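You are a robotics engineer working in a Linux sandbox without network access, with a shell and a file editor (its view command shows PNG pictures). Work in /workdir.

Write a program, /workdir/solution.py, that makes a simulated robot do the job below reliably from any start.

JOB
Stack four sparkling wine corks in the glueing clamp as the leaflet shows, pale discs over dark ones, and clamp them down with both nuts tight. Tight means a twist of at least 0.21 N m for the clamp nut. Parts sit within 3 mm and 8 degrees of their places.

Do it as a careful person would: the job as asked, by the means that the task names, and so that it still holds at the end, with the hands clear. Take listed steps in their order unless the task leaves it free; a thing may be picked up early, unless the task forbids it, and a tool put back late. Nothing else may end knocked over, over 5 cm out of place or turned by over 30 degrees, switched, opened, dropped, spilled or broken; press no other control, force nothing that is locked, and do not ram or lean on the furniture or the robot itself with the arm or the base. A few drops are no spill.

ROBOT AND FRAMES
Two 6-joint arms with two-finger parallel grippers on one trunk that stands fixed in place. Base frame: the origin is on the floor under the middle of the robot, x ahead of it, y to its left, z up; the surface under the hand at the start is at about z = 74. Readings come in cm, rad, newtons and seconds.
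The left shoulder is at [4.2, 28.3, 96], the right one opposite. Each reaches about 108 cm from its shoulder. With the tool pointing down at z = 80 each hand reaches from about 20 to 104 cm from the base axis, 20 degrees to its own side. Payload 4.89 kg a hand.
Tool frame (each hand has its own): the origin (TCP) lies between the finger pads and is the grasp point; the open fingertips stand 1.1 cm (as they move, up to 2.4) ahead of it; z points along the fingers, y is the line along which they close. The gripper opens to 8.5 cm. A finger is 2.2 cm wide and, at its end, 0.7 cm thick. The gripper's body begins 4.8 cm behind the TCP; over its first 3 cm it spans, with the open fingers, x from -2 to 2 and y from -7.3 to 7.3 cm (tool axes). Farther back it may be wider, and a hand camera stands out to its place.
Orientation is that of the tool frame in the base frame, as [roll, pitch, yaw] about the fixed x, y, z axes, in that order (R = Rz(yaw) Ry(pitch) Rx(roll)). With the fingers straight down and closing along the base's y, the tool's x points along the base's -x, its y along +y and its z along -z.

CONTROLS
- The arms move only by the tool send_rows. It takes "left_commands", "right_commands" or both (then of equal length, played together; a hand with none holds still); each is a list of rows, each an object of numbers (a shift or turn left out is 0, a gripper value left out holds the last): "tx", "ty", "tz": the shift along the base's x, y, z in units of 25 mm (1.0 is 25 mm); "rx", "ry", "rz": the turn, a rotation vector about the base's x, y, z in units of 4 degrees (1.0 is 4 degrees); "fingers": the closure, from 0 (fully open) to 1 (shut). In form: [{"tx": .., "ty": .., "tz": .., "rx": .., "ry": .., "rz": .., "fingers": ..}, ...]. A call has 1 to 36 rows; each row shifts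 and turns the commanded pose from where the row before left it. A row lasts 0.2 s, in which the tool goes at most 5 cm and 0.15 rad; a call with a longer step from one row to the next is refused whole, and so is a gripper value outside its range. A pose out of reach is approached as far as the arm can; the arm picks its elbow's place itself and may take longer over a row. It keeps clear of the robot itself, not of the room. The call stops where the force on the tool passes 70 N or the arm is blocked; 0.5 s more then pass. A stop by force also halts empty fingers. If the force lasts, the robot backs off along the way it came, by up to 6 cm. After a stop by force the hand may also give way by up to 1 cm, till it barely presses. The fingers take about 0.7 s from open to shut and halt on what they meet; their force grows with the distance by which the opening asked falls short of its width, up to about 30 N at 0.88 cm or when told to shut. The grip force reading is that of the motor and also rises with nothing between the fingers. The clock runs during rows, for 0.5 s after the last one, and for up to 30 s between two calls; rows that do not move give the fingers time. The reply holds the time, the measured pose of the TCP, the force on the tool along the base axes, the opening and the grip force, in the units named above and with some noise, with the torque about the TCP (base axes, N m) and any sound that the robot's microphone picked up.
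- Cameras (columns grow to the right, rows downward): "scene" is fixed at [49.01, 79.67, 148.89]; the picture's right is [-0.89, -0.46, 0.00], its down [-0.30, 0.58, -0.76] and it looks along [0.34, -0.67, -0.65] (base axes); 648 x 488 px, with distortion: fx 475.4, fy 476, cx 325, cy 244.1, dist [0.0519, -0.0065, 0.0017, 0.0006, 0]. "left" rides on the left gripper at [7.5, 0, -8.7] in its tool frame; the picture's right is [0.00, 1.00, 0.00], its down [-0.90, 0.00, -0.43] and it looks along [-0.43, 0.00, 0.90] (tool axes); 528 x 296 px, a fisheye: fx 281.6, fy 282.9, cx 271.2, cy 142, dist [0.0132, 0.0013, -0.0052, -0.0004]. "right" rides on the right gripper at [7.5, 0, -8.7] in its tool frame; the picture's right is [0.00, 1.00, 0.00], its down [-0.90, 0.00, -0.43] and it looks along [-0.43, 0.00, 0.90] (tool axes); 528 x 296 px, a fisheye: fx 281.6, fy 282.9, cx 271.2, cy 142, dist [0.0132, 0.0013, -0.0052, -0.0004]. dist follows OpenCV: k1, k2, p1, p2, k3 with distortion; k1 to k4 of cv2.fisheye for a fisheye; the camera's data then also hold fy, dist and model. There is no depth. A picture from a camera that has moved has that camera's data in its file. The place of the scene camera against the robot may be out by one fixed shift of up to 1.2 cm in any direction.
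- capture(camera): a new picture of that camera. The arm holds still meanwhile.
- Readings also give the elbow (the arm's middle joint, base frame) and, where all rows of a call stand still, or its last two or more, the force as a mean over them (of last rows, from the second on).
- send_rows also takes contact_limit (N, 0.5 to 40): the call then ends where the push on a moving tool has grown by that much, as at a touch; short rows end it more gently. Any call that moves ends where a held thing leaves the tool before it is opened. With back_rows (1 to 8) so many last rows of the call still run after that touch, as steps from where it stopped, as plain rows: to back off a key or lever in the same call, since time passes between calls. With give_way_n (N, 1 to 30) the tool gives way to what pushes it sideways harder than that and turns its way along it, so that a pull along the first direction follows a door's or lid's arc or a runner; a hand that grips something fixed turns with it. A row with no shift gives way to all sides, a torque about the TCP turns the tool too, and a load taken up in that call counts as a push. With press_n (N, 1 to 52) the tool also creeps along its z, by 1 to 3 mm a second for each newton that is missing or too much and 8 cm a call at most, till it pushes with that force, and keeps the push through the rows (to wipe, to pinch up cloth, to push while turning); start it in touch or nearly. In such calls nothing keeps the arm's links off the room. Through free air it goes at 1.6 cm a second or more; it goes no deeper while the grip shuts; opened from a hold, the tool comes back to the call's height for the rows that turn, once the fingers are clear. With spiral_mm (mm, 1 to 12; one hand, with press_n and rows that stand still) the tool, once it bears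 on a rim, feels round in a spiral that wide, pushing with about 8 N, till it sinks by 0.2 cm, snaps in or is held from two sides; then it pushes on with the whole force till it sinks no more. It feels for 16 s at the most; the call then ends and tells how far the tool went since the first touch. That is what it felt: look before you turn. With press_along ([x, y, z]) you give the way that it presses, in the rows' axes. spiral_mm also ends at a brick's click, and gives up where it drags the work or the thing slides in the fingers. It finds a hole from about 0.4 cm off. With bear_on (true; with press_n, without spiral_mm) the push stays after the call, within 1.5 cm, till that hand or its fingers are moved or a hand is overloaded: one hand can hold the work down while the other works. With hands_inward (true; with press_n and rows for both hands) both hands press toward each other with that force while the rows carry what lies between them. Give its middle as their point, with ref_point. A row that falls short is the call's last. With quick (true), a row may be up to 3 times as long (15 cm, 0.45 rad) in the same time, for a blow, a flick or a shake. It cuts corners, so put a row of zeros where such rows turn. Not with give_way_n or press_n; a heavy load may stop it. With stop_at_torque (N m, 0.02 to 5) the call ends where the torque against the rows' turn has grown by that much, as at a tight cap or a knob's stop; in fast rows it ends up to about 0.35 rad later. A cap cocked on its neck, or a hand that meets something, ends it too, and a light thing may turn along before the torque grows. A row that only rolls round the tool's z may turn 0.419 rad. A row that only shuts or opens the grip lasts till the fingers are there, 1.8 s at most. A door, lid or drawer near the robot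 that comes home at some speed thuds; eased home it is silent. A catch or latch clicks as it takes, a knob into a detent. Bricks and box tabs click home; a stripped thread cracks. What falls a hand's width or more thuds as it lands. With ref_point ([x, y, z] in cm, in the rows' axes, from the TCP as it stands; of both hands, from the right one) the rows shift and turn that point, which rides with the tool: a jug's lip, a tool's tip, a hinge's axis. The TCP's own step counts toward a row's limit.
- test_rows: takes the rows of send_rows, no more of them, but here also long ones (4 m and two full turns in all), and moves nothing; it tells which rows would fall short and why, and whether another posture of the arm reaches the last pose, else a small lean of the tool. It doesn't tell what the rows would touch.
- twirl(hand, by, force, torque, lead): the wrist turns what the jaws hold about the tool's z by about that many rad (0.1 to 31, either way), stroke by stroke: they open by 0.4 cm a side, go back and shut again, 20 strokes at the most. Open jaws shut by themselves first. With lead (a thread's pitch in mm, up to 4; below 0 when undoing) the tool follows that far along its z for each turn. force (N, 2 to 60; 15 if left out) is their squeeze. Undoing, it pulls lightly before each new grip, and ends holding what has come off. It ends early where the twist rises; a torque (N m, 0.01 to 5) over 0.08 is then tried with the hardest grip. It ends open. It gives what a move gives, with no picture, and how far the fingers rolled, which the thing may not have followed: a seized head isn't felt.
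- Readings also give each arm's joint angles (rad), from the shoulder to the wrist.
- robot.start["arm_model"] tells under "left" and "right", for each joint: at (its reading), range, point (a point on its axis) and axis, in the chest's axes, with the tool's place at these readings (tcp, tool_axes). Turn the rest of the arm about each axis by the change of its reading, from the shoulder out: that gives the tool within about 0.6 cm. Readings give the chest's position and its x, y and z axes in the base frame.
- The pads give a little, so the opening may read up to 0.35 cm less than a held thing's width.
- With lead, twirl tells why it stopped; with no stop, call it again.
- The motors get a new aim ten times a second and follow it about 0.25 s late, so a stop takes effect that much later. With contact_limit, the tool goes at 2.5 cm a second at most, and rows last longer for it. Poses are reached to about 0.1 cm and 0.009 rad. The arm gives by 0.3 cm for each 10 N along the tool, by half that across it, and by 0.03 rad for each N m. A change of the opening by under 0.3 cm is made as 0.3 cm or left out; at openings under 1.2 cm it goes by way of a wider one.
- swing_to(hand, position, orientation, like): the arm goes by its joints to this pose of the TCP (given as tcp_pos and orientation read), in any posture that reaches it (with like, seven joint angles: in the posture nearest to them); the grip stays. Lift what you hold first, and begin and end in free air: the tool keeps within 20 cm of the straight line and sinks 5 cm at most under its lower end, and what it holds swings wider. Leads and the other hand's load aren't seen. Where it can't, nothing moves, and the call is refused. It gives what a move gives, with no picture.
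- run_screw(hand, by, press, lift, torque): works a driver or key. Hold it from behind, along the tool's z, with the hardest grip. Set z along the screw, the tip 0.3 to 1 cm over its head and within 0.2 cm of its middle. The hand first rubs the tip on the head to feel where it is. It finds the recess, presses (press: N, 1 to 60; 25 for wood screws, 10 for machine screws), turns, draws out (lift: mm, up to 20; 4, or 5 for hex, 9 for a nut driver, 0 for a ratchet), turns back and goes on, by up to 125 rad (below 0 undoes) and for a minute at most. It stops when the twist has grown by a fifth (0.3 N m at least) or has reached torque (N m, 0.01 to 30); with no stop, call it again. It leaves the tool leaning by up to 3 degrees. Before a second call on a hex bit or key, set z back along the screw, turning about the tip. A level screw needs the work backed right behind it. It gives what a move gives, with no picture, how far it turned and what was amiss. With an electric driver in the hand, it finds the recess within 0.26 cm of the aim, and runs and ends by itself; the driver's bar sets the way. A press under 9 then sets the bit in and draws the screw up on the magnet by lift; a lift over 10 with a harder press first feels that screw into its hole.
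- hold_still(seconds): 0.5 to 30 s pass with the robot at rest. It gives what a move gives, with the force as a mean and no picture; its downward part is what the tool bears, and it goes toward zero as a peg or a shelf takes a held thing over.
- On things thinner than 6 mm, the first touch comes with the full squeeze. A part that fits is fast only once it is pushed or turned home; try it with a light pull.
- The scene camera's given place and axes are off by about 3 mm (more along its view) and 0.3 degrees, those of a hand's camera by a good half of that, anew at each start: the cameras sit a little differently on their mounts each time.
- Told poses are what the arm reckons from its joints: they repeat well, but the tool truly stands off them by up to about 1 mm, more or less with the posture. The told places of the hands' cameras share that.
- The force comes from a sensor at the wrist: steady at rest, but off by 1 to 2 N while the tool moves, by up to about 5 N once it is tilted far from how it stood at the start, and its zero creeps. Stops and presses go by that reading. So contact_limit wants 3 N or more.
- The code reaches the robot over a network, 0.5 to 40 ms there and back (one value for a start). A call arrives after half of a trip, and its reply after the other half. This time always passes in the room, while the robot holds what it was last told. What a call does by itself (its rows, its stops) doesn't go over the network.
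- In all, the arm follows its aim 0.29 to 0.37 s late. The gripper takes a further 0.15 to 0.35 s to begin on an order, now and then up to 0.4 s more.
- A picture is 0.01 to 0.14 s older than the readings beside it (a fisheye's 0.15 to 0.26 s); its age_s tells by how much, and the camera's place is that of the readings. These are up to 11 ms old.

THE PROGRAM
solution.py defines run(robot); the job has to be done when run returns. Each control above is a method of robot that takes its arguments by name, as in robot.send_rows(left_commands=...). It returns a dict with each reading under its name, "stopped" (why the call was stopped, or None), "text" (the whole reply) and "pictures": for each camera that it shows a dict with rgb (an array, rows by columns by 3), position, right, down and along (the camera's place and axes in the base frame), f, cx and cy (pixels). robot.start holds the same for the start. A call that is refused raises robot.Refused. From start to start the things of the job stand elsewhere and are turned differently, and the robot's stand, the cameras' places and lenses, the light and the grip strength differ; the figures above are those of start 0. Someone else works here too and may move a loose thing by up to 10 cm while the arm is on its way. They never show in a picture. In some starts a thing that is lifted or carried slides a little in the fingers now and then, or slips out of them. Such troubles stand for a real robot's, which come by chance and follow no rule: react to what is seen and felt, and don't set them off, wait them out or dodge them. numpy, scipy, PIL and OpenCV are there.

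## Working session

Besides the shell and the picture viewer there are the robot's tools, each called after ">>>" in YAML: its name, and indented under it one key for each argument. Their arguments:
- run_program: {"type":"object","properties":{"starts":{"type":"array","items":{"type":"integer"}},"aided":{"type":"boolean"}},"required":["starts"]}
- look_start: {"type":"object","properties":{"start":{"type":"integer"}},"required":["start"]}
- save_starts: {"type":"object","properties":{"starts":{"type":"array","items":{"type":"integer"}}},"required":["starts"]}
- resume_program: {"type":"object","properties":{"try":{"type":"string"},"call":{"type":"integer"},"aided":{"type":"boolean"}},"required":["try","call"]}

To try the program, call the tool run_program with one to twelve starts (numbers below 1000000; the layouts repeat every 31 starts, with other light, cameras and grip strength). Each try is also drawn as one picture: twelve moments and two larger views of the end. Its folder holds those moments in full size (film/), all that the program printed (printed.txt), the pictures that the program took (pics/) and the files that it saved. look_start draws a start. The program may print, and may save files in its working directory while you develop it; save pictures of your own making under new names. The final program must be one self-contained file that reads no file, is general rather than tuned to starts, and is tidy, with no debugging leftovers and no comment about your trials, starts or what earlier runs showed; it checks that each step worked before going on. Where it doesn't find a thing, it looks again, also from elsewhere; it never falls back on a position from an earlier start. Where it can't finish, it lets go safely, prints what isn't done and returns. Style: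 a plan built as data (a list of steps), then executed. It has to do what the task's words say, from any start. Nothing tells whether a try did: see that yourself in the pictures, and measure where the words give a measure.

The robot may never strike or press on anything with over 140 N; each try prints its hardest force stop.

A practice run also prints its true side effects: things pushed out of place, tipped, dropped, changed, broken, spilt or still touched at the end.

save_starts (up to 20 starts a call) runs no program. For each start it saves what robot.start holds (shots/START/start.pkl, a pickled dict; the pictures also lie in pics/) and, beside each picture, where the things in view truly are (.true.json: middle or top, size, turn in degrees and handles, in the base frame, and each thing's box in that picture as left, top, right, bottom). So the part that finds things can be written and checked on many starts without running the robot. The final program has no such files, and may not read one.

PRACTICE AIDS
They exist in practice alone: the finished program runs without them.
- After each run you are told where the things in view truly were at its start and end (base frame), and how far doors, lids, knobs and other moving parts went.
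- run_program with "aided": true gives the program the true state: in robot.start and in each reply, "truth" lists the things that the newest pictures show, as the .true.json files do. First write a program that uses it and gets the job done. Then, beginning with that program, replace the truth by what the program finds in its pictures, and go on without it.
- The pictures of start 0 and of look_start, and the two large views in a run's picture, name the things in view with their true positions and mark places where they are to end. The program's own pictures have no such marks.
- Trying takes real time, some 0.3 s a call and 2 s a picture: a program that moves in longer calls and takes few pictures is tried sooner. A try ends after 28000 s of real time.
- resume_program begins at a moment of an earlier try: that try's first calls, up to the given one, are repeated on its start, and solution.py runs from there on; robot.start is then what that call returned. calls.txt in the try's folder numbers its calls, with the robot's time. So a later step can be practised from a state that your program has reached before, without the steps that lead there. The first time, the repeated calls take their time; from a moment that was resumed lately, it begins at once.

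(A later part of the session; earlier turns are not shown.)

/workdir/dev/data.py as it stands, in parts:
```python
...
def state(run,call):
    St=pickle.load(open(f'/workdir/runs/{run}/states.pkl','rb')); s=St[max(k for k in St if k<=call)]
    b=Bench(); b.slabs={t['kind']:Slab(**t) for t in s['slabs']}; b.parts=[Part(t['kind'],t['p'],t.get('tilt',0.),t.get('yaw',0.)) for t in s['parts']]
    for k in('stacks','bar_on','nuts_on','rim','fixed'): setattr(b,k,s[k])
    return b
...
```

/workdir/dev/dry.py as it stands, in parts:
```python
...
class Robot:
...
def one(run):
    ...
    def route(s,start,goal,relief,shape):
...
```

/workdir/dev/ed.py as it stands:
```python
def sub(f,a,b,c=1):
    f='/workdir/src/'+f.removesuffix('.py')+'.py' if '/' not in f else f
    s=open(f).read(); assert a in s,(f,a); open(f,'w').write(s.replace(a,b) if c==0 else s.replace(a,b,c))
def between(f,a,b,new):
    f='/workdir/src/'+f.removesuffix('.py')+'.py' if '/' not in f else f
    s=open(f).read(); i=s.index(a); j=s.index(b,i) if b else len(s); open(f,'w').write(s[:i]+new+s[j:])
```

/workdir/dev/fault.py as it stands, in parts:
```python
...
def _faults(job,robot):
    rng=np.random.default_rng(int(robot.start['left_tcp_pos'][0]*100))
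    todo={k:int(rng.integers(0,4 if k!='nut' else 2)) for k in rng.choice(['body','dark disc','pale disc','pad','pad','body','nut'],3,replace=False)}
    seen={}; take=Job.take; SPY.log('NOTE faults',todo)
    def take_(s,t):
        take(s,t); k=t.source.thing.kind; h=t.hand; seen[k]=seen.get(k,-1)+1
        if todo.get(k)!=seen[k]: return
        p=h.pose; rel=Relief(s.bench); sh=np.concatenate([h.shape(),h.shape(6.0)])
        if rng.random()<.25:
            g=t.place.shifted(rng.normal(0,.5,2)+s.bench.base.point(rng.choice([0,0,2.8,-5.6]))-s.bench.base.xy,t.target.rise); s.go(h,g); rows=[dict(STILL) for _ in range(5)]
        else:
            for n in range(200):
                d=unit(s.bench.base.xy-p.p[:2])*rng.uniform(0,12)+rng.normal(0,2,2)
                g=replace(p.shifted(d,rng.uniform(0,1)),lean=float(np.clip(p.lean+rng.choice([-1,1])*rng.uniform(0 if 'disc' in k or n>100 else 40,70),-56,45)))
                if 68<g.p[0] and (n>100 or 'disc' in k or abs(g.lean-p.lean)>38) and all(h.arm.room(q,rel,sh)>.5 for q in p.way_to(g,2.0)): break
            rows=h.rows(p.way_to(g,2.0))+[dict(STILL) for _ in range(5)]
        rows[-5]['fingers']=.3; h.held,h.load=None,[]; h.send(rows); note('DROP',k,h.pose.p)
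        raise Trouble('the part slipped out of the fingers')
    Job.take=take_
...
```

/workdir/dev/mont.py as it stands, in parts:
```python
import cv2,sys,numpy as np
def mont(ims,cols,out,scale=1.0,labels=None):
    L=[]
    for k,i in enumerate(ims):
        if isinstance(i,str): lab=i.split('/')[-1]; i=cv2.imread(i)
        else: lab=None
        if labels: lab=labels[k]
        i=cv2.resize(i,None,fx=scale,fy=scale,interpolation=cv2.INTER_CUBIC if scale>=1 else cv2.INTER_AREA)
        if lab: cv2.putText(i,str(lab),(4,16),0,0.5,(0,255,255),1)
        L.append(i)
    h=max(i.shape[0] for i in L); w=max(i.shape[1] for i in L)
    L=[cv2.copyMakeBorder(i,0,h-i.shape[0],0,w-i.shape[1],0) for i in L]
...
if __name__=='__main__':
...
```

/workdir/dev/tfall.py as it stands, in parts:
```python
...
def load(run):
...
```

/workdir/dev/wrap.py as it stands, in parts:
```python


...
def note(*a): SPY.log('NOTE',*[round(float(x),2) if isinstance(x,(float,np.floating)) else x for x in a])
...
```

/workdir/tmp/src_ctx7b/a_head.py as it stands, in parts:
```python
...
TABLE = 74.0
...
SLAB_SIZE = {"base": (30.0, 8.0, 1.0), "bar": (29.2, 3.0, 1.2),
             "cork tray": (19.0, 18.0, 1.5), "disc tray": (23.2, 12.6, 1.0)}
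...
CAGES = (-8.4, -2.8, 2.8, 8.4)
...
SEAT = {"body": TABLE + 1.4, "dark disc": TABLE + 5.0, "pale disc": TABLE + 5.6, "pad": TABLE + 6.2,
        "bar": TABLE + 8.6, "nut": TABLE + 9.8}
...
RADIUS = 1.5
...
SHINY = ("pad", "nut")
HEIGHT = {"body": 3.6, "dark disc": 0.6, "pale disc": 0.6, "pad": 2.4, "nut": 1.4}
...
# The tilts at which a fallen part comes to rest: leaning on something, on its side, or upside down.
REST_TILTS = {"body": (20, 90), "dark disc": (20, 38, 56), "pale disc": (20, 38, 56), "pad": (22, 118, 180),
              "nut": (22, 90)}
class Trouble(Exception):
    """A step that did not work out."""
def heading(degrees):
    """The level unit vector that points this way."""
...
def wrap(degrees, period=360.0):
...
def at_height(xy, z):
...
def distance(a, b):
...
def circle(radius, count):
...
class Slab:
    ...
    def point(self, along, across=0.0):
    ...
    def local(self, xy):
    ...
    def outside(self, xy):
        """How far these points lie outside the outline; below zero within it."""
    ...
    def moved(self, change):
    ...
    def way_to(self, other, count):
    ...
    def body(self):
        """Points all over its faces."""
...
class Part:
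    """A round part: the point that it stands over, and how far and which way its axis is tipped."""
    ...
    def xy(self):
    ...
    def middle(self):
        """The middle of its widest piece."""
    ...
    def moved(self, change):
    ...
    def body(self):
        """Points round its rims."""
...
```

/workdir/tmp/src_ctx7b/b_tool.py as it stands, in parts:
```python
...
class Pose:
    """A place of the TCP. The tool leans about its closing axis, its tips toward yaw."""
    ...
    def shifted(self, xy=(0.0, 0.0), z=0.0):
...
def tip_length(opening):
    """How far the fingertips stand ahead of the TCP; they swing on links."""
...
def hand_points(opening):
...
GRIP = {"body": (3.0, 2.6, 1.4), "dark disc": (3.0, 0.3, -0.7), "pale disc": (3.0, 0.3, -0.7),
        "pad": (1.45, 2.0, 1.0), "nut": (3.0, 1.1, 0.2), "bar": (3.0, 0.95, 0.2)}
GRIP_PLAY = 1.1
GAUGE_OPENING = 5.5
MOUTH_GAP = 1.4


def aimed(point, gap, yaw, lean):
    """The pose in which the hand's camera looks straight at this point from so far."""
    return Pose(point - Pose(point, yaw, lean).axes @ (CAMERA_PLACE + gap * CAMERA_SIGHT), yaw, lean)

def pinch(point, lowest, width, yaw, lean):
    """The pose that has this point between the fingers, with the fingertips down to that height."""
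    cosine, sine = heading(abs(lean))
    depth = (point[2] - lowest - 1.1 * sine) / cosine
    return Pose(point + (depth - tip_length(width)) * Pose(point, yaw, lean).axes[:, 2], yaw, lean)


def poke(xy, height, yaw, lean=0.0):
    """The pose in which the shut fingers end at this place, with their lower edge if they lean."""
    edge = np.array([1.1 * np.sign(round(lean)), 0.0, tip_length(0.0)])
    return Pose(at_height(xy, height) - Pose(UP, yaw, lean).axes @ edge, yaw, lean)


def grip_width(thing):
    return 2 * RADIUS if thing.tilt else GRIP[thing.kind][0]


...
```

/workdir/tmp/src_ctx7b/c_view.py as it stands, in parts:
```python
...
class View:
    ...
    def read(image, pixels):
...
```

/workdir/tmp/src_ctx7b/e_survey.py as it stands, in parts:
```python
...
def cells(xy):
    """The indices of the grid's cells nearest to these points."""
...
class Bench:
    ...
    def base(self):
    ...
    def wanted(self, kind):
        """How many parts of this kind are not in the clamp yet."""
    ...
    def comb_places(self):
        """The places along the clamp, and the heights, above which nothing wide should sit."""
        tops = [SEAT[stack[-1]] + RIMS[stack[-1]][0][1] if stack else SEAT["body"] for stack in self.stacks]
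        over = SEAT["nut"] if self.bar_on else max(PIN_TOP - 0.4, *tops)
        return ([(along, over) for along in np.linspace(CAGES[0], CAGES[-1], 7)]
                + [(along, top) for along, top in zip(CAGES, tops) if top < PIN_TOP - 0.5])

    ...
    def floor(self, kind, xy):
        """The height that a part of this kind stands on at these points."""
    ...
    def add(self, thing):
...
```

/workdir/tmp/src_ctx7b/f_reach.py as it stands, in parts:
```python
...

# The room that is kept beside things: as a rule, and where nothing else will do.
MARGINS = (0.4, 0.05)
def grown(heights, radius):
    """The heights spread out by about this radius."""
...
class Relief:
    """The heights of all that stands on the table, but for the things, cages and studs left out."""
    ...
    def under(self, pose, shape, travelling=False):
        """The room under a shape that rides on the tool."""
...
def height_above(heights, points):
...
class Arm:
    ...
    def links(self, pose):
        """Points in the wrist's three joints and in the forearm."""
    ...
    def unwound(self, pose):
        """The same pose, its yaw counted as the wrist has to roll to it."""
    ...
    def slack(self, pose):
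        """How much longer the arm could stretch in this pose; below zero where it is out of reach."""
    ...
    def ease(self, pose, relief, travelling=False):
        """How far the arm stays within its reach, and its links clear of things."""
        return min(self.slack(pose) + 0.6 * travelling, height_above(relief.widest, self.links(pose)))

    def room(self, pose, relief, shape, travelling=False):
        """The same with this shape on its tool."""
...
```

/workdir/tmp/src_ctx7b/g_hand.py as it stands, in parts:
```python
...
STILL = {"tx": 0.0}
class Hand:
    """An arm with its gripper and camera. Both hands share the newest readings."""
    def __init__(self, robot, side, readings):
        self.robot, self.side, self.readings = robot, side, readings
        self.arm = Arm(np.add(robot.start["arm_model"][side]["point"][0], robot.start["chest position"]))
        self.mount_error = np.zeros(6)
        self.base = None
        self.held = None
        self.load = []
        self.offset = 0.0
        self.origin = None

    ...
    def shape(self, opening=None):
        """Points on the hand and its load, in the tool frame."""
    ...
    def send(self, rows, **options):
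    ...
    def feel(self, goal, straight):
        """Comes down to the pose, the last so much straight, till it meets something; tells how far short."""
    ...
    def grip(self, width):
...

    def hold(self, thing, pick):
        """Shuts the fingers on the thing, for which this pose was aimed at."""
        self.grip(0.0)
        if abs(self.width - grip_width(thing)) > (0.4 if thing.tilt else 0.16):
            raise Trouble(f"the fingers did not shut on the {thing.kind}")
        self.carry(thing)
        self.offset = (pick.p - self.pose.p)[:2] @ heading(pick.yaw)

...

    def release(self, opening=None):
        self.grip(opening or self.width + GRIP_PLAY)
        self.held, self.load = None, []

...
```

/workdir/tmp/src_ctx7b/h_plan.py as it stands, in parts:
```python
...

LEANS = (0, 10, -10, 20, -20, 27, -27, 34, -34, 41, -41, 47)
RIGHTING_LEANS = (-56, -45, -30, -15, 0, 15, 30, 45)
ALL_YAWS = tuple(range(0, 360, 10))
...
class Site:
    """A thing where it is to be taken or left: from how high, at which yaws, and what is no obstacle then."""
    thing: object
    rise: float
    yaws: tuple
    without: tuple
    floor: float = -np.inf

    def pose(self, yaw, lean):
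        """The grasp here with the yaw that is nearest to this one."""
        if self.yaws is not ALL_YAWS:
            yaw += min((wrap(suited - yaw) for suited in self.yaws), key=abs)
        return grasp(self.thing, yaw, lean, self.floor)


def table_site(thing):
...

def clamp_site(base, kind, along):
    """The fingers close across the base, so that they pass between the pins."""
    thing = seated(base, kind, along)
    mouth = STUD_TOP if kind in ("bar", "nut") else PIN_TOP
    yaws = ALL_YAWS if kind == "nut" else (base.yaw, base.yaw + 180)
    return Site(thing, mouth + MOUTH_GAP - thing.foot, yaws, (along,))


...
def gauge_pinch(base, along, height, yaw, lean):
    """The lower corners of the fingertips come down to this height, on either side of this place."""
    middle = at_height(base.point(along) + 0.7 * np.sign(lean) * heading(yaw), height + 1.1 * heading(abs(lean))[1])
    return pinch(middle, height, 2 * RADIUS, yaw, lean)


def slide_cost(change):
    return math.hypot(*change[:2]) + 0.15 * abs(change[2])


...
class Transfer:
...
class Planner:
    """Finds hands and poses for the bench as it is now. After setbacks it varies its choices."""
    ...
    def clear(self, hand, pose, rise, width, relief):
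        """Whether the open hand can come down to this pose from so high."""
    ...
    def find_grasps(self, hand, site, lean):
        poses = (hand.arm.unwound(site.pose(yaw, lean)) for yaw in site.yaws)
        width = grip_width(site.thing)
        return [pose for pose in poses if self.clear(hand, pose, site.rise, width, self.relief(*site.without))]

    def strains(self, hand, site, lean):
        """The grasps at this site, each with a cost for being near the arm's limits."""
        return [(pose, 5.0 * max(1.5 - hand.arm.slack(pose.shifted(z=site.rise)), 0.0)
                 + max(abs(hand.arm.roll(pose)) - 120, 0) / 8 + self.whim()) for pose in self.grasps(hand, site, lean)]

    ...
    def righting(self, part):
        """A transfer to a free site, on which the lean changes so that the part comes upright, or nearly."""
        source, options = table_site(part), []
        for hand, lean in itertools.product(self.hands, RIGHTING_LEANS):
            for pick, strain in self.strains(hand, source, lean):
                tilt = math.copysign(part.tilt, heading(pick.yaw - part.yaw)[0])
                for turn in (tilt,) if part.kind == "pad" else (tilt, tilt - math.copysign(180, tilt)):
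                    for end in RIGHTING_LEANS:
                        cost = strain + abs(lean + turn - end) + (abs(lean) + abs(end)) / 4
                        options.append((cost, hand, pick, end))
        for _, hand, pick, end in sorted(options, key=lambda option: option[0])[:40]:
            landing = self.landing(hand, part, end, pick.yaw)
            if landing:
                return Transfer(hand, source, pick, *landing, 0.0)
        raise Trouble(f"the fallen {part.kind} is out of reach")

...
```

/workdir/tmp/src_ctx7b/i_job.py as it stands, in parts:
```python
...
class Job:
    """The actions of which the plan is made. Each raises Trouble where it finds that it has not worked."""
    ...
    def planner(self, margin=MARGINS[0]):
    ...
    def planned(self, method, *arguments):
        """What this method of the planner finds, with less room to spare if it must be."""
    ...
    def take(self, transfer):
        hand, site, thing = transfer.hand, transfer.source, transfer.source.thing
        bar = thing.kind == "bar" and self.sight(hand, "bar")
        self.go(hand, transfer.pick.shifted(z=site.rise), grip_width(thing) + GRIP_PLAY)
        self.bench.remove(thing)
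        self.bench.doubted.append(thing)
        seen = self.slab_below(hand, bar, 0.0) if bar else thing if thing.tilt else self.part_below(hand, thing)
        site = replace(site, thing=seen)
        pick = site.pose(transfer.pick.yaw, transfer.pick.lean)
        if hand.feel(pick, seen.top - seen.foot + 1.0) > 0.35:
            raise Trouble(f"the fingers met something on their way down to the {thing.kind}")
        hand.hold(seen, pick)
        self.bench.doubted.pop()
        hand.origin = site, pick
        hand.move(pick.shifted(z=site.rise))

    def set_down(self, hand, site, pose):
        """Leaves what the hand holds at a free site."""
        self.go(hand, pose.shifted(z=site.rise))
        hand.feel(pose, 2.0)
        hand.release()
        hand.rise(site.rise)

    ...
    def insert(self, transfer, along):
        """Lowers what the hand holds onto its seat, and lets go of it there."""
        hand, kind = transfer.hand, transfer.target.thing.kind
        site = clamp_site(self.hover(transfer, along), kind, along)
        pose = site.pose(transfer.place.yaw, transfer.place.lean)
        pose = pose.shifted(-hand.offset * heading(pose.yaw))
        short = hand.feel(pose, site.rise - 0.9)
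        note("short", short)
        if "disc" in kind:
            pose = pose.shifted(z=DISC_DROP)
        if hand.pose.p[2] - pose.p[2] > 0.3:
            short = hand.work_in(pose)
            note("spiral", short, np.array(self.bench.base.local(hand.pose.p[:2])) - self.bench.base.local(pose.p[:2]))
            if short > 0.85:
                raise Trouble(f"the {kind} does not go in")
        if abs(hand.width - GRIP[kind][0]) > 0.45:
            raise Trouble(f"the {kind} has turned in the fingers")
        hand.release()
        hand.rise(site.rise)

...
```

```bash
cd /workdir && cat dev/ed.py && cp -r src tmp/src_ctx8a && python - <<'E'
import sys; sys.path.insert(0,'dev')
from ed import *
between('src/b_tool.py','def pinch(','def poke(','''def pinch(point, lowest, width, yaw, lean):
    """The pose that has this point between the fingers, with the fingertips down to that height.

    A point that is too low for the middle of leaning fingers comes to lie toward their lower edge.
    """
    (cosine, sine), bite = heading(abs(lean)), point[2] - lowest
    inset = 1.1 if 0.8 * bite >= 1.1 * sine else 0.8 * bite / sine
    place = [math.copysign(1.1 - inset, lean), 0.0, tip_length(width) - (bite - inset * sine) / cosine]
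    return Pose(point - Pose(point, yaw, lean).axes @ place, yaw, lean)


''')
s=open('src/b_tool.py').read(); i=s.index('def grip_width(')
open('src/b_tool.py','w').write(s[:i]+'''def grip_width(thing, yaw):
    if thing.tilt:
        return round(2 * np.abs((thing.body()[:, :2] - thing.xy) @ heading(yaw + 90)).max(), 1)
    return GRIP[thing.kind][0]


def grasp(thing, yaw, lean, floor=-np.inf):
    """The pose in which the fingers hold this thing, their tips clear of the floor."""
    _, height, tips = GRIP[thing.kind]
    if thing.tilt:
        height = thing.middle[2] - thing.foot
        tips = max(0.15, height - BITES[0])
    lowest = max(thing.foot + tips, floor + 0.1)
    return pinch(at_height(thing.xy, thing.foot + height), lowest, grip_width(thing, yaw), yaw, lean)
''')
sub('src/b_tool.py','''MOUTH_GAP = 1.4
''','''MOUTH_GAP = 1.4

# How far the fingertips reach below the middle of a fallen part: as a rule, and where it lies against something.
BITES = (1.6, 0.8, 0.3)
''')
sub('src/e_survey.py','''if stack else SEAT["body"] for stack in self.stacks]''','''if stack else SEAT["body"] + 1.0 for stack in self.stacks]''')
sub('src/g_hand.py','self.offset = 0.0','self.offset = np.zeros(3)')
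between('src/g_hand.py','    def hold(','    def release(','''    def hold(self, thing):
        """Shuts the fingers on the thing. One that has fallen may settle between them."""
        width = grip_width(thing, self.pose.yaw)
        least, most = (HEIGHT["pad"] - 0.2, width + 0.4) if thing.tilt else (width - 0.16, width + 0.16)
        self.grip(0.0)
        if not least <= self.width <= most:
            raise Trouble(f"the fingers did not shut on the {thing.kind}")
        self.carry(thing)

    def carry(self, thing):
        pose = self.pose
        self.held, self.load = thing, [(thing.body() - pose.p) @ pose.axes]
        self.offset = (at_height(thing.xy, thing.foot) - pose.p) @ pose.axes * [1.0, 0.0, 1.0]

    def placing(self, thing, pose):
        """The pose, shifted so that what the hand holds comes to stand where this thing does."""
        return pose if thing.tilt else replace(pose, p=at_height(thing.xy, thing.foot) - pose.axes @ self.offset)

''')
sub('src/h_plan.py','''    floor: float = -np.inf

''','''    floor: float = -np.inf
    aside: float = 0.0

''')
sub('src/h_plan.py','return grasp(self.thing, yaw, lean, self.floor)','return grasp(self.thing, yaw, lean, self.floor).shifted(self.aside * heading(self.thing.yaw))')
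sub('src/h_plan.py','''def clamp_site(''','''def fallen_sites(part):
    """Ways to grip a fallen part, the surest first: square to it, with a deep bite, and at its middle."""
    site = table_site(part)
    for yaws, bite, aside in itertools.product((site.yaws, ALL_YAWS), BITES, (0.0, 0.8)):
        yield replace(site, yaws=yaws, floor=part.middle[2] - bite - 0.1, aside=aside)


def righting_turns(part, yaw):
    """The changes of lean that stand a fallen part up, if it is gripped at this yaw; none if that is by its ends."""
    sign = round(heading(yaw - part.yaw)[0]) if part.has_yaw else 1
    return [sign * tilt for tilt in ((part.tilt,) if part.kind == "pad" else (part.tilt, part.tilt - 180))]


def clamp_site(''')
between('src/h_plan.py','    middle = at_height(base.point(along) + 0.7','def slide_cost','''    return pinch(at_height(base.point(along), height + 0.5 * heading(abs(lean))[1]), height, 2 * RADIUS, yaw, lean)


''')
between('src/h_plan.py','        width = grip_width(site.thing)','    def strains','''        relief = self.relief(*site.without)
        return [pose for pose in poses if self.clear(hand, pose, site.rise, grip_width(site.thing, pose.yaw), relief)]

''')
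between('src/h_plan.py','        source, options = table_site(part), []','        raise Trouble(f"the fallen','''        for source in fallen_sites(part):
            options = []
            for hand, lean in itertools.product(self.hands, RIGHTING_LEANS):
                for pick, strain in self.strains(hand, source, lean):
                    strain += 2 * abs(wrap(pick.yaw - part.yaw, 90)) * part.has_yaw
                    for turn, end in itertools.product(righting_turns(part, pick.yaw), RIGHTING_LEANS):
                        options.append((strain + abs(lean + turn - end) + (abs(lean) + abs(end)) / 4, hand, pick, end))
            for _, hand, pick, end in sorted(options, key=lambda option: option[0])[:40]:
                landing = self.landing(hand, part, end, pick.yaw)
                if landing:
                    return Transfer(hand, source, pick, *landing, 0.0)
''')
sub('src/i_job.py','grip_width(thing) + GRIP_PLAY','grip_width(thing, transfer.pick.yaw) + GRIP_PLAY')
sub('src/i_job.py','hand.hold(seen, pick)','hand.hold(seen)')
sub('src/i_job.py','hand.feel(pose, 2.0)','hand.feel(hand.placing(site.thing, pose), 2.0)')
sub('src/i_job.py','''        pose = site.pose(transfer.place.yaw, transfer.place.lean)
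        pose = pose.shifted(-hand.offset * heading(pose.yaw))
''','''        pose = hand.placing(site.thing, site.pose(transfer.place.yaw, transfer.place.lean))
''')
sub('src/a_head.py','"body": (20, 90)','"body": (20, 60, 90)')
E
grep -n "grip_width\|\.offset" src/*.py dev/*.py | cut -c1-150; cat dev/build.sh; cat dev/dry.py
```

```text
def sub(f,a,b,c=1):
    f='/workdir/src/'+f.removesuffix('.py')+'.py' if '/' not in f else f
    s=open(f).read(); assert a in s,(f,a); open(f,'w').write(s.replace(a,b) if c==0 else s.replace(a,b,c))
def between(f,a,b,new):
    f='/workdir/src/'+f.removesuffix('.py')+'.py' if '/' not in f else f
    s=open(f).read(); i=s.index(a); j=s.index(b,i) if b else len(s); open(f,'w').write(s[:i]+new+s[j:])
src/b_tool.py:106:def grip_width(thing, yaw):
src/b_tool.py:119:    return pinch(at_height(thing.xy, thing.foot + height), lowest, grip_width(thing, yaw), yaw, lean)
src/g_hand.py:20:        self.offset = np.zeros(3)
src/g_hand.py:28:        return float(self.reading("grip_width"))
src/g_hand.py:127:        width = grip_width(thing, self.pose.yaw)
src/g_hand.py:137:        self.offset = (at_height(thing.xy, thing.foot) - pose.p) @ pose.axes * [1.0, 0.0, 1.0]
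src/g_hand.py:141:        return pose if thing.tilt else replace(pose, p=at_height(thing.xy, thing.foot) - pose.axes @ self.offset)
src/h_plan.py:113:        return [pose for pose in poses if self.clear(hand, pose, site.rise, grip_width(site.thing, pose.yaw), relief)]
src/i_job.py:150:        self.go(hand, transfer.pick.shifted(z=site.rise), grip_width(thing, transfer.pick.yaw) + GRIP_PLAY)
dev/dry.py:19:                if 'fingers' in row: s.r[h+'_grip_width']=8.5*(1-row['fingers'])
dev/dry.py:27:    def hold(s,thing,pick): R.r[s.side+'_grip_width']=s.readings[s.side+'_grip_width']=grip_width(thing); s.carry(thing); s.offset=0.
dev/mini.py:33:        print(t,'t',L['clock'],L[h+'_tcp_pos'],L[h+'_orientation'],'F',L[h+'_contact_force'],'T',L[h+'_torque'],'w',L[h+'_grip_width'],
dev/mini.py:55:        if tag is not None: print(tag,'t',L['clock'],'cmd',np.round(p,2),'err',np.round(q-p,2),np.round(Rot.from_matrix(Q@R.T).as_rotve
dev/spy.py:28:                    p.update(tcp=np.array(s.last[c+'_tcp_pos']),R=Rotation.from_euler('xyz',s.last[c+'_orientation']).as_matrix(),w=s.la
dev/spy.py:38:                        s.log(f"  #{s.n} t{r['clock']} {h[0]} {who} {len(k.get(h+'_commands',[]))}r {x} {r[h+'_tcp_pos']} y{yaw:.1f} l{l
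dev/xlib.py:39:        print(t,'t',L['clock'],L[h+'_tcp_pos'],e,'F',L[h+'_contact_force'],'T',L[h+'_torque'],'w',L[h+'_grip_width'],L[h+'_gripper_forc
dev/xlib.py:43:        if c!='scene': p['tcp']=s.p(c); p['R']=s.R(c); p['w']=s.last[c+'_grip_width']
#!/bin/sh
# no arguments: the final file (note() lines stripped); else src + the dev files given
cd /workdir && python3 - "$@" <<'P'
import sys,glob,re,ast
s='\n\n\n'.join(open(f).read().strip('\n') for f in sorted(glob.glob('src/*.py')))+'\n'
if len(sys.argv)==1: s=re.sub(r'^ +note\(.*\n','',s,flags=re.M)
s+=''.join(open(f).read() for f in sys.argv[1:])
ast.parse(s); open('solution.py','w').write(s)
P
"""kinematic dry run of the whole PLAN on the benches of earlier runs (no pictures, perfect arms)"""
import sys; sys.path.insert(0,'/workdir/dev')
from data import *
import solution as so, os
from multiprocessing import Pool
so.note=lambda *a:None
class Robot:
    class Refused(Exception): pass
    def __init__(s,n):
        s.start=pickle.load(open(f'/workdir/shots/{n}/start.pkl','rb')); s.r={k:v for k,v in s.start.items() if k.startswith(('left_','right_'))}; s.rows=0
    def send_rows(s,**k):
        for h in('left','right'):
            for row in k.get(h+'_commands',[]):
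                s.rows+=1
                d=np.array([row.get(a,0) for a in('tx','ty','tz')])*2.5; w=np.array([row.get(a,0) for a in('rx','ry','rz')])*4
                assert np.linalg.norm(d)<=5 and np.linalg.norm(w)<=8.59,(d,w)
                s.r[h+'_tcp_pos']=np.array(s.r[h+'_tcp_pos'])+d
                s.r[h+'_orientation']=(Rotation.from_rotvec(w,degrees=True)*Rotation.from_euler('xyz',s.r[h+'_orientation'])).as_euler('xyz')
                if 'fingers' in row: s.r[h+'_grip_width']=8.5*(1-row['fingers'])
        return dict(s.r,stopped=None)
    def twirl(s,**k): return dict(s.r,stopped='torque asked for')
def one(run):
    n=int(run.split('start')[1])%31; R=Robot(n); St=pickle.load(open(f'/workdir/runs/{run}/states.pkl','rb')); k=sorted(St)[1]
    real=state(run,k); stats=dict(routes=0,tight=[],first=True); out=[]
    def bsurvey(s,views):
        if stats['first']: s.__dict__.update(real.__dict__); stats['first']=False
    def hold(s,thing,pick): R.r[s.side+'_grip_width']=s.readings[s.side+'_grip_width']=grip_width(thing); s.carry(thing); s.offset=0.
    so.Bench.survey=bsurvey; so.Hand.look=lambda s,past=():None; so.Hand.hold=hold
    so.Job.slab_seen=lambda s,h,slab,*a:slab; so.Job.part_below=staticmethod(lambda h,p:p)
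    so.search=lambda v,p,*a:(p,1.); so.adjust=lambda v,t,*a:(t,1.,np.zeros(6))
    so.Job.gap_under_nut=lambda s,a,f=GAP:(f(s,a),0.)[1]
    def touch(s,pose,within,force=3.): s.move(pose.shifted(z=within)); return 0.
    so.Hand.touch=touch
    def route(s,start,goal,relief,shape):
        try: r=ROUTE(s,start,goal,relief,shape)
        except Trouble:
            for e in(start,goal):
                pts=e.p+shape@e.axes.T; k=(pts[:,2]-relief.wide[cells(pts)]).argmin()
                out.append(f'   {e.p} y{e.yaw:.0f} l{e.lean:.0f} slack {s.slack(e):.1f} links {height_above(relief.widest,s.links(e)):.1f} wide {relief.under(e,shape,True):.1f} tight {relief.under(e,shape):.1f} at {pts[k]} tool {shape[k]}')
            pickle.dump((s,start,goal,relief,shape),open(f'/workdir/tmp/route{n}.pkl','wb')); raise
        stats['routes']+=1; c=[s.unwound(start)]+r
        m=min(height_above(relief.heights,p.p+shape@p.axes.T) for a,b in zip(c,c[1:]) for p in a.way_to(b,.5))
        if m<-.05: out.append(f'  TOUCH {m:.1f} {cur[0]} {start} {goal}')
        return r
    so.Arm.route=route
    job=Job(R); cur=['']; t0=time.time()
    for step in PLAN:
        cur[0]=step.words
        try: step.action(job,*step.arguments)
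        except Trouble as e: out.append(f'  TROUBLE {step.words}: {e}'); break
    return '\n'.join([f"{run} L{n} rows {R.rows} routes {stats['routes']} {time.time()-t0:.0f}s"]+out)
ROUTE=so.Arm.route; GAP=so.Job.gap_under_nut
if __name__=='__main__':
    runs={}
    for r in sorted(glob.glob('/workdir/runs/*/states.pkl')):
        r=r.split('/')[-2]
        if r[:3] not in('022','023','026') and len(pickle.load(open(f'/workdir/runs/{r}/states.pkl','rb')))>2: runs[int(r.split('start')[1])%31]=r
    todo=[runs[int(a)] for a in sys.argv[1:]] or [runs[k] for k in sorted(runs)]
    with Pool(2) as P:
        for r in P.imap(one,todo): print(r,flush=True)
```

```bash
cd /workdir && sed -i "s/def hold(s,thing,pick): R.r\[s.side+'_grip_width'\]=s.readings\[s.side+'_grip_width'\]=grip_width(thing); s.carry(thing); s.offset=0./def hold(s,thing): R.r[s.side+'_grip_width']=s.readings[s.side+'_grip_width']=grip_width(thing,s.pose.yaw); s.carry(thing)/" dev/dry.py && sh dev/build.sh && cat > dev/tright.py <<'E'
"""righting plans for given fallen parts, and for random rest poses"""
import sys; sys.path.insert(0,'/workdir/dev')
from data import *
class R: start=pickle.load(open('/workdir/shots/0/start.pkl','rb'))
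def mkjob(run,call):
    R.start=pickle.load(open(f'/workdir/shots/{int(run.split("start")[1])%31}/start.pkl','rb'))
    j=Job(R); j.bench=state(run,call); return j
def show(t): return f'{t.hand.side} all={t.source.yaws is ALL_YAWS} bite {t.source.thing.middle[2]-t.source.floor-.1:.1f} aside {t.source.aside} yaw {wrap(t.pick.yaw-t.source.thing.yaw):.0f} lean {t.pick.lean}->{t.place.lean} to {t.place.p}'
if __name__=='__main__':
  for run,kind,p,tilt,yaw in [('029_start59','body',(72.68,53.58,74.4),90,167.8),('029_start37','body',(78.85,41.33,74.4),90,82),('029_start39','dark disc',(80.33,-14.95,74),20,7.3),
    ('029_start33','dark disc',(82.9,-21.53,74),20,-15),('029_start51','pad',(85.9,-10.25,74),118,163.5),('029_start54','pale disc',(74.6,-6.6,74),20,23),('029_start57','body',(88.2,39.6,74.4),60,103)]:
    j=mkjob(run,9999); b=j.bench; b.parts=[q for q in b.parts if distance(q.xy,p)>2.5]; part=Part(kind,np.array(p,float),tilt,yaw); b.parts.append(part)
    t0=time.time()
    try: print(run,kind,show(j.planned(Planner.righting,part)),f'{time.time()-t0:.1f}s')
    except Trouble as e: print(run,e,f'{time.time()-t0:.1f}s')
E
python dev/tright.py
```

```text
029_start59 body left all=False bite 0.3 aside 0.0 yaw -180 lean 45->-45 to [68.05 30.31 76.57] 0.2s
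029_start37 body left all=False bite 0.3 aside 0.0 yaw 0 lean -45->45 to [91.81 31.95 76.57] 0.1s
029_start39 dark disc right all=False bite 0.3 aside 0.8 yaw 0 lean -15->0 to [ 87.   -14.5   76.48] 0.1s
029_start33 dark disc right all=False bite 1.6 aside 0.8 yaw 0 lean -15->0 to [67.   13.   76.48] 0.9s
029_start51 pad right all=False bite 0.3 aside 0.0 yaw -180 lean 0->-56 to [ 72.94 -10.29  76.36] 0.1s
029_start54 pale disc right all=True bite 1.6 aside 0.8 yaw -103 lean 45->45 to [ 91.37 -10.91  76.57] 0.8s
029_start57 body left all=False bite 1.6 aside 0.0 yaw 0 lean -45->15 to [72.04 20.26 77.12] 0.1s
```

```bash
cd /workdir && cat > dev/fault2.py <<'E'

# dev only: lets pads, nuts and the bar fall, at the lift or on the way
def _faults(job,robot):
    rng=np.random.default_rng(int(robot.start['left_tcp_pos'][0]*100)+1)
    left={'pad':3,'nut':1,'bar':int(rng.random()<.6)}; take=Job.take; done=set()
    def take_(s,t):
        take(s,t); k=t.source.thing.kind; h=t.hand; b=s.bench
        key=(k,b.wanted(k) if k!='bar' else 0)
        if not left.get(k) or key in done or s.setbacks or t.target.thing.foot<76 or rng.random()<.15: return
        left[k]-=1; done.add(key)
        p=h.pose; rel=Relief(b); sh=np.concatenate([h.shape(),h.shape(6.0)]); mode='way' if rng.random()<.5 else 'lift'
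        if mode=='way':
            way=[p]
            for c in h.arm.route(p,t.place.shifted(z=t.target.rise),rel,sh): way+=way[-1].way_to(h.arm.unwound(c),4.0)
            rows=(h.rows(way[1:])[:30]+[dict(STILL) for _ in range(5)]); i=int(rng.integers(0,max(len(rows)-6,1)))
        else:
            for n in range(200):
                g=replace(p.shifted(rng.normal(0,1.2,2),rng.uniform(0,1)),lean=float(np.clip(p.lean+(k!='bar')*rng.choice([-1,1])*rng.uniform(0 if n>100 else 25,70),-56,45)))
                if all(h.arm.room(q,rel,sh)>.3 for q in p.way_to(g,2.0)): break
            else: g=p.shifted(z=.1)
            rows=h.rows(p.way_to(g,2.0))+[dict(STILL) for _ in range(5)]; i=len(rows)-5
        rows[i]['fingers']=.4; h.held,h.load=None,[]; h.send(rows); note('DROP',k,mode,i,len(rows),p.p,h.pose.p)
        raise Trouble('DROP '+k)
    Job.take=take_
_run0=_run
def _run(robot): _faults(None,robot); _run0(robot)
E
sh dev/build.sh && timeout 550 python dev/dry.py 0 8 14 19 23 26 29 2>&1 | tail -20; sh dev/build.sh dev/spy.py dev/wrap.py dev/fault2.py
```

```text
025_start0 L0 rows 1944 routes 85 14s
029_start39 L8 rows 2078 routes 90 15s
027_start45 L14 rows 1816 routes 79 11s
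027_start50 L19 rows 2459 routes 109 25s
029_start54 L23 rows 1991 routes 94 32s
029_start57 L26 rows 1602 routes 66 14s
  TROUBLE lay the bar on the pads: the bar is out of reach
029_start60 L29 rows 1994 routes 99 27s
```

```bash
cd /workdir && sh dev/build.sh && cat > tmp/t1.py <<'E'
import sys; sys.path.insert(0,'/workdir/dev')
from tright import *
for run in ['027_start57','029_start57']:
    St=pickle.load(open(f'/workdir/runs/{run}/states.pkl','rb')); k=sorted(St)[1]
    j=mkjob(run,k); b=j.bench; bar=b.slabs['bar']; print(run,bar,b.base,b.rim)
    b.parts=[p for p in b.parts if p.kind=='nut']; print(b.parts)
    b.stacks=[['body','dark disc','pale disc','pad'] for _ in CAGES]
    for m in MARGINS:
        P=j.planner(m); s=table_site(bar)
        for h in j.hands:
            for lean in LEANS:
                for y in s.yaws:
                    pose=h.arm.unwound(s.pose(y,lean)); rel=P.relief(*s.without)
                    v=[(h.arm.slack(pose.shifted(z=z)),height_above(rel.widest,h.arm.links(pose.shifted(z=z))),rel.under(pose.shifted(z=z),hand_points(4.1))) for z in (6,0)]
                    if np.min(v)>-1.5: print(m,h.side,lean,round(pose.yaw),np.round(v,2).tolist())
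E
python tmp/t1.py; grep -A14 "STEP lay the bar" runs/027_start57/log.txt | cut -c1-160
```

```text
027_start57 Slab(kind='bar', xy=array([98.24,  3.94]), yaw=np.float64(101.64743742082088), foot=74.0) Slab(kind='base', xy=array([84.75, 12.09]), yaw=np.float64(90.75172381490009), foot=74.0) [[ 60.5  -48.75]
 [107.75  69.25]]
[Part(kind='nut', p=array([101.38,  32.75,  74.  ]), tilt=0.0, yaw=0.0), Part(kind='nut', p=array([101.12,  26.25,  74.  ]), tilt=0.0, yaw=0.0)]
0.4 left 34 -78 [[-1.13, 9.45, 6.3], [-1.0, 3.45, 0.3]]
0.4 left -34 102 [[-1.13, 9.45, 6.3], [-1.0, 3.45, 0.3]]
0.4 left 41 -78 [[-0.05, 7.22, 6.29], [-0.09, 1.22, 0.29]]
0.4 left -41 102 [[-0.05, 7.22, 6.29], [-0.09, 1.22, 0.29]]
0.4 left 47 -78 [[0.7, 5.03, 6.28], [0.5, -0.97, 0.28]]
0.05 left 34 -78 [[-1.13, 9.45, 6.3], [-1.0, 3.45, 0.3]]
0.05 left -34 102 [[-1.13, 9.45, 6.3], [-1.0, 3.45, 0.3]]
0.05 left 41 -78 [[-0.05, 7.22, 6.29], [-0.09, 1.22, 0.29]]
0.05 left -41 102 [[-0.05, 7.22, 6.29], [-0.09, 1.22, 0.29]]
0.05 left 47 -78 [[0.7, 5.03, 6.28], [0.5, -0.97, 0.28]]
029_start57 Slab(kind='bar', xy=array([98.26,  3.92]), yaw=np.float64(101.55215574548276), foot=74.0) Slab(kind='base', xy=array([84.76, 12.06]), yaw=np.float64(90.78797724546307), foot=74.0) [[ 60.5  -48.75]
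 [107.75  69.25]]
[Part(kind='nut', p=array([101.38,  32.75,  74.  ]), tilt=0.0, yaw=0.0), Part(kind='nut', p=array([101.12,  26.25,  74.  ]), tilt=0.0, yaw=0.0)]
0.4 left 34 -78 [[-1.19, 9.46, 6.3], [-1.06, 3.46, 0.3]]
0.4 left -34 102 [[-1.19, 9.46, 6.3], [-1.06, 3.46, 0.3]]
0.4 left 41 -78 [[-0.11, 7.23, 6.29], [-0.14, 1.23, 0.29]]
0.4 left -41 102 [[-0.11, 7.23, 6.29], [-0.14, 1.23, 0.29]]
0.4 left 47 -78 [[0.65, 5.05, 6.28], [0.45, -0.95, 0.28]]
0.05 left 34 -78 [[-1.19, 9.46, 6.3], [-1.06, 3.46, 0.3]]
0.05 left -34 102 [[-1.19, 9.46, 6.3], [-1.06, 3.46, 0.3]]
0.05 left 41 -78 [[-0.11, 7.23, 6.29], [-0.14, 1.23, 0.29]]
0.05 left -41 102 [[-0.11, 7.23, 6.29], [-0.14, 1.23, 0.29]]
0.05 left 47 -78 [[0.65, 5.05, 6.28], [0.45, -0.95, 0.28]]
STEP lay the bar on the pads call 353
  #354 t764.2 r move<travel<go<sight 11r  [38.02, -26.99, 101.95] y0.2 l0.1 F[-0.2, 0.6, -0.3] g0.1 w8.53
  #355 t767.9 l move<travel<go<sight 15r  [82.67, 17.45, 88.85] y-1.3 l0.1 F[-0.8, 0.5, 0.9] g0.1 w8.53
  #356 shot 90 left look<slab_seen<sight<sight_base
NOTE slab base 1 0.91 [86.   17.33] 88.64 [ 0.02 -0.02]
  #357 t771.7 l move<travel<go<hover 16r  [86.08, 18.86, 89.15] y88.6 l-41.1 F[-1.5, -0.9, -1.1] g0.0 w8.53
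  #358 shot 91 left look<slab_seen<slab_below<hover
NOTE slab base 2 0.98 [85.77 17.22] 88.63 [-0.23 -0.1 ]
  #359 t776.0 l move<travel<go<sight 18r  [89.78, 1.88, 86.28] y13.7 l25.2 F[-1.3, 0.0, 0.4] g0.1 w8.53
  #360 shot 92 left look<slab_seen<sight<take
NOTE slab bar 1 0.97 [98.36  3.86] 104.36 [ 0.07 -0.15]
  #361 t781.1 l move<travel<go<take 22r  [97.94, 5.49, 82.67] y104.1 l-41.0 F[-0.7, -1.4, -0.6] g0.0 w4.12
  #362 shot 93 left look<slab_seen<slab_below<take
NOTE slab bar 2 1.0 [98.14  3.93] 104.09 [-0.22  0.07]
  #363 t784.6 l feel<take<fetch<install 14r contact_limit=6.0 [97.74, 5.42, 76.67] y104.0 l-41.2 F[-0.9, -0.5, -1.0] g0.2 w4.12
```

```bash
cd /workdir && cat > tmp/t2.py <<'E'
import sys; sys.path.insert(0,'/workdir/dev')
from tright import *
runs={}
for r in sorted(glob.glob('/workdir/runs/*/states.pkl')):
    r=r.split('/')[-2]
    if r[:3] not in('022','023','026') and len(pickle.load(open(f'/workdir/runs/{r}/states.pkl','rb')))>2: runs[int(r.split('start')[1])%31]=r
im=np.full((8*75,8*140,3),255,'u1'); px=lambda p:(int((70-p[1])*8),int((120-p[0])*8))
for n,run in sorted(runs.items()):
    St=pickle.load(open(f'/workdir/runs/{run}/states.pkl','rb')); b=state(run,sorted(St)[1])
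    f=lambda s:f'{s.xy[0]:5.1f} {s.xy[1]:5.1f} {s.yaw%180:3.0f}'
    print(f'{n:2d} rim {b.rim[0,0]:.0f} {b.rim[0,1]:.0f} |',' | '.join(f(b.slabs[k]) for k in SLAB_SIZE),'| far pad/nut',max((round(p.xy[0]),round(p.xy[1])) for p in b.parts if p.kind in SHINY))
    for k,c in(('base',(0,160,0)),('bar',(0,0,255))):
        s=b.slabs[k]; cv2.line(im,px(s.point(-14.5)),px(s.point(14.5)),c,1)
    for p in b.parts: cv2.circle(im,px(p.xy),4,{'pad':(90,90,90),'nut':(0,200,230),'body':(40,90,160)}.get(p.kind,(255,120,0)),-1)
for x in range(60,121,10): cv2.line(im,px((x,70)),px((x,-70)),(220,220,220)); cv2.putText(im,str(x),px((x,70)),0,.4,(0,0,0))
cv2.imwrite('/workdir/tmp/lay.png',im)
E
python tmp/t2.py
```

```text
 0 rim 60 -49 |  77.9  15.3  89 |  67.1   8.5  82 |  80.8  46.8  89 |  75.0 -22.8 105 | far pad/nut (94, 26)
 1 rim 60 -49 |  77.5   7.2  85 |  65.3   3.3  91 |  78.0  36.2  76 |  83.9 -22.8 114 | far pad/nut (100, 5)
 2 rim 60 -49 |  95.6  12.5 101 |  74.5   6.5  78 |  87.2  48.1 108 |  74.8 -23.1  75 | far pad/nut (93, -7)
 3 rim 60 -49 |  79.6   9.6  99 |  65.0  16.7  91 |  73.0  46.0  96 |  74.4 -24.6  88 | far pad/nut (95, -10)
 4 rim 60 -48 |  82.2   6.7  94 |  68.3  11.9  80 |  80.4  46.0  78 |  73.3 -23.8 103 | far pad/nut (99, -2)
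 5 rim 60 -49 |  81.6  12.0  78 |  66.9  13.9  83 |  83.3  46.9  72 |  85.9 -18.9  93 | far pad/nut (100, 17)
 6 rim 60 -49 |  83.0   7.6  85 |  69.0   5.8  91 |  73.6  35.1 100 |  75.4 -23.7 108 | far pad/nut (98, -12)
 7 rim 60 -49 |  91.1  15.8  83 |  75.3  12.7  92 |  72.7  46.5  84 |  84.9 -15.8  84 | far pad/nut (104, -22)
 8 rim 60 -49 |  82.5  11.1  91 |  74.9  16.3  90 |  79.2  47.1 114 |  73.9 -20.2  97 | far pad/nut (102, 32)
 9 rim 60 -49 |  79.7   7.1   3 |  64.3  32.7  89 |  81.8  43.4 108 |  76.3 -24.0  74 | far pad/nut (90, 27)
10 rim 60 -49 |  84.1   8.4 132 |  64.8  13.3  83 |  75.7  45.0  80 |  76.1 -24.1  84 | far pad/nut (96, 35)
11 rim 60 -49 |  81.8   9.9  91 |  72.2  10.1  95 |  83.4  43.0  94 |  75.6 -20.4  76 | far pad/nut (100, 12)
12 rim 60 -48 |  82.4   8.5  98 |  68.7   7.2  78 |  85.5  36.0  86 |  76.5 -21.9  87 | far pad/nut (97, -35)
13 rim 60 -49 |  83.2  10.0  90 |  68.9  15.8  70 |  88.2  42.8  89 |  70.4 -22.7  97 | far pad/nut (112, 35)
14 rim 60 -50 |  80.9  14.1 100 |  96.7   8.0 100 |  84.9  42.4  77 |  76.7 -21.4  89 | far pad/nut (99, 50)
15 rim 60 -49 |  82.9  11.4  89 |  68.6   9.6  97 |  75.5  47.3  77 |  75.3 -21.8  69 | far pad/nut (100, 19)
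16 rim 60 -49 |  97.2   9.7 100 |  66.8   8.1 108 |  74.8  41.4 106 |  76.5 -22.3  99 | far pad/nut (94, 41)
17 rim 60 -50 |  87.9   3.4  88 |  65.2  11.9  96 |  73.9  42.7  63 |  74.2 -23.6  84 | far pad/nut (98, -1)
18 rim 60 -49 |  85.7   9.9  56 |  66.3  14.5  82 |  75.2  46.2 110 |  69.4 -21.4  84 | far pad/nut (103, 37)
19 rim 60 -49 |  92.5  10.5 121 |  68.9   6.5  93 |  82.9  44.7 108 |  71.0 -23.0 105 | far pad/nut (112, 34)
20 rim 60 -49 |  83.2   8.0  90 |  71.1  15.5  83 |  74.6  46.6 119 |  80.5 -22.2  60 | far pad/nut (99, -6)
21 rim 60 -49 |  92.4  15.0  88 |  75.7  12.2  53 |  80.4  47.0  90 |  74.6 -25.7  93 | far pad/nut (101, -4)
22 rim 60 -49 |  78.0  12.3  88 |  67.9  15.7  96 |  79.1  48.1  83 |  77.1 -23.8  90 | far pad/nut (94, 14)
23 rim 60 -49 |  88.7  14.0 142 |  66.4  14.1  97 |  79.7  42.1  94 |  77.0 -18.7  96 | far pad/nut (106, -20)
24 rim 60 -49 |  94.0   8.4 105 |  71.3  15.1  97 |  87.9  47.3  59 |  73.7 -24.9  61 | far pad/nut (96, 31)
25 rim 60 -49 |  91.1   5.4  97 |  77.8  10.5  84 |  72.9  44.6  72 |  77.0 -26.4  75 | far pad/nut (100, -17)
26 rim 60 -49 |  84.8  12.1  91 |  98.3   3.9 102 |  86.1  47.2  95 |  75.0 -22.2 106 | far pad/nut (101, 33)
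27 rim 60 -49 |  91.0   5.5  95 |  70.2   8.8  86 |  72.4  42.2  82 |  75.2 -22.6  91 | far pad/nut (94, -36)
28 rim 60 -49 |  84.4  19.3   1 |  77.3  -4.9 175 |  76.8  45.7  78 |  84.1 -21.7  86 | far pad/nut (99, 34)
29 rim 60 -50 |  86.0  20.5 170 |  64.0  11.0  99 |  71.6  43.4  89 |  78.4 -10.5  97 | far pad/nut (94, 36)
30 rim 60 -49 |  85.1  21.8 179 |  87.3 -10.1  77 |  74.4  44.4  83 |  74.8 -22.2  90 | far pad/nut (96, -35)
```

View /workdir/tmp/lay.png

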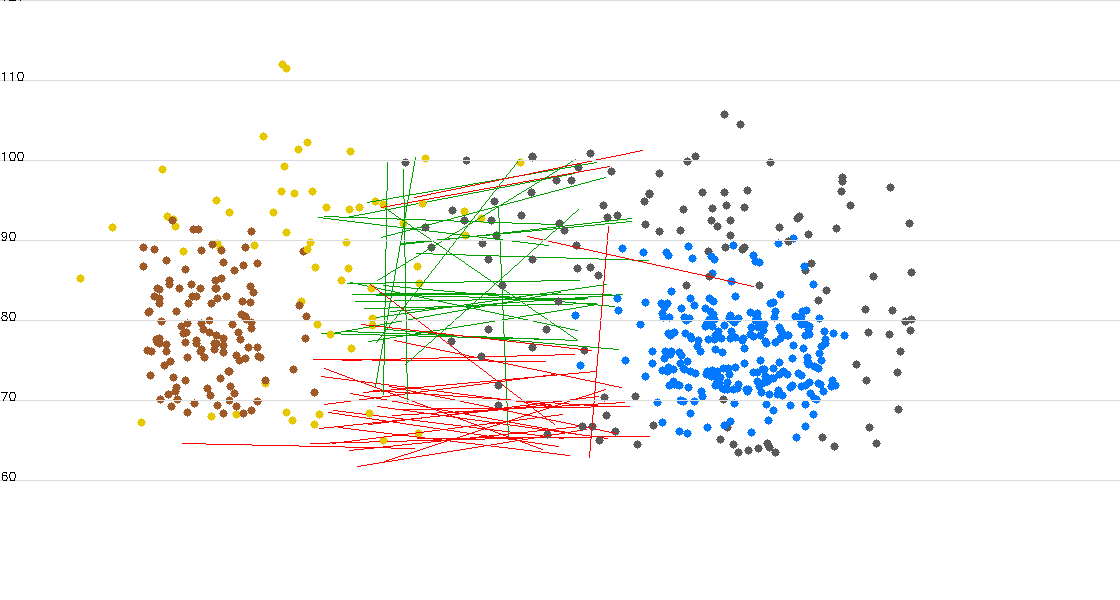

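```bash
cd /workdir && python - <<'E'
import sys; sys.path.insert(0,'dev')
from ed import *
sub('f_reach','return min(self.slack(pose) + 0.6 * travelling, height_above(relief.widest, self.links(pose)))',
'''leeway = 0.6 if travelling else MARGINS[0] - relief.margin
        return min(self.slack(pose) + leeway, height_above(relief.widest, self.links(pose)))''')
sub('f_reach','# The room that is kept beside things: as a rule','# The room that is kept beside things and from the end of reach: as a rule')
sub('h_plan','41, -41, 47)','41, -41, 44, 47)')
E
cat > dev/drysyn.py <<'E'
"""dry runs on jittered layouts: drysyn.py FIRST LAST [procs]"""
import sys; sys.path.insert(0,'/workdir/dev')
import dry
from dry import *
RUNS={}
for r in sorted(glob.glob('/workdir/runs/02[5-9]*/states.pkl')+glob.glob('/workdir/runs/020*/states.pkl')):
    r=r.split('/')[-2]
    if r[:3] not in('026',) and len(pickle.load(open(f'/workdir/runs/{r}/states.pkl','rb')))>2: RUNS[int(r.split('start')[1])%31]=r
STATE=dry.state
def jitter(b,rng):
    def gap(a,c):
        pa,pc=a.body()[:,:2],c.body()[:,:2]
        return min(c.outside(pa).min() if isinstance(c,Slab) else (np.linalg.norm(pa-c.xy,axis=1)-1.5).min(), a.outside(pc).min() if isinstance(a,Slab) else 99)
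    free=[p for p in b.parts if p.foot==TABLE]
    for rnd in range(2):
      for t in list(b.slabs.values())+free:
        for n in range(20):
            ch=np.array([*rng.normal(0,2.0,2),rng.normal(0,7)]); m=t.moved(ch); pts=m.body()[:,:2]
            if pts[:,0].min()<min(61.5,t.body()[:,0].min()) or pts[:,1].min()<-39 or pts[:,1].max()>62 or (grown(b.fixed.astype('f4'),1.5)[cells(pts)]>TABLE).any(): continue
            if all(gap(m,o)>min(2.5,gap(t,o)) for o in list(b.slabs.values())+free if o is not t):
                for p in b.parts:
                    if p.foot>TABLE and isinstance(t,Slab) and 'tray' in t.kind and t.outside(p.xy)<0: p.p=at_height(m.point(*t.local(p.xy)),p.foot); p.__dict__.pop('middle',None)
                t.__dict__.pop('middle',None); t.__dict__.pop('axis',None); t.__dict__.update({k:v for k,v in vars(m).items() if k in('xy','p') or k=='yaw' and isinstance(t,Slab)}); break
    return b
def bench(seed):
    run=RUNS[sorted(RUNS)[seed%len(RUNS)]]; St=pickle.load(open(f'/workdir/runs/{run}/states.pkl','rb'))
    return run,jitter(STATE(run,sorted(St)[1]),np.random.default_rng(seed))
def syn(seed):
    run,b=bench(seed); dry.state=lambda *a:b
    try: return f'seed {seed} '+one(run)
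    except Exception as e: return f'seed {seed} {run} CRASH {e!r}'
if __name__=='__main__':
    seeds=range(int(sys.argv[1]),int(sys.argv[2])) if ',' not in sys.argv[1] else [int(a) for a in sys.argv[1].split(',') if a]
    with Pool(int(sys.argv[3]) if len(sys.argv)>3 else 2) as P:
        for r in P.imap(syn,seeds): print(r,flush=True)
E
sh dev/build.sh dev/spy.py dev/wrap.py dev/fault2.py && timeout 200 python dev/dry.py 26 14 && timeout 200 python dev/drysyn.py 0 4 && (OMP_NUM_THREADS=1 nohup nice -n 19 python dev/drysyn.py 4 124 1 > tmp/syn1.txt 2>&1 &) ; sleep 3
```

```text
029_start57 L26 rows 2113 routes 91 16s
027_start45 L14 rows 1816 routes 79 12s
seed 0 025_start0 L0 rows 1990 routes 85 15s
seed 1 025_start1 L1 rows 2024 routes 90 14s
seed 2 029_start33 L2 rows 2365 routes 102 25s
seed 3 025_start3 L3 rows 2027 routes 90 14s
```

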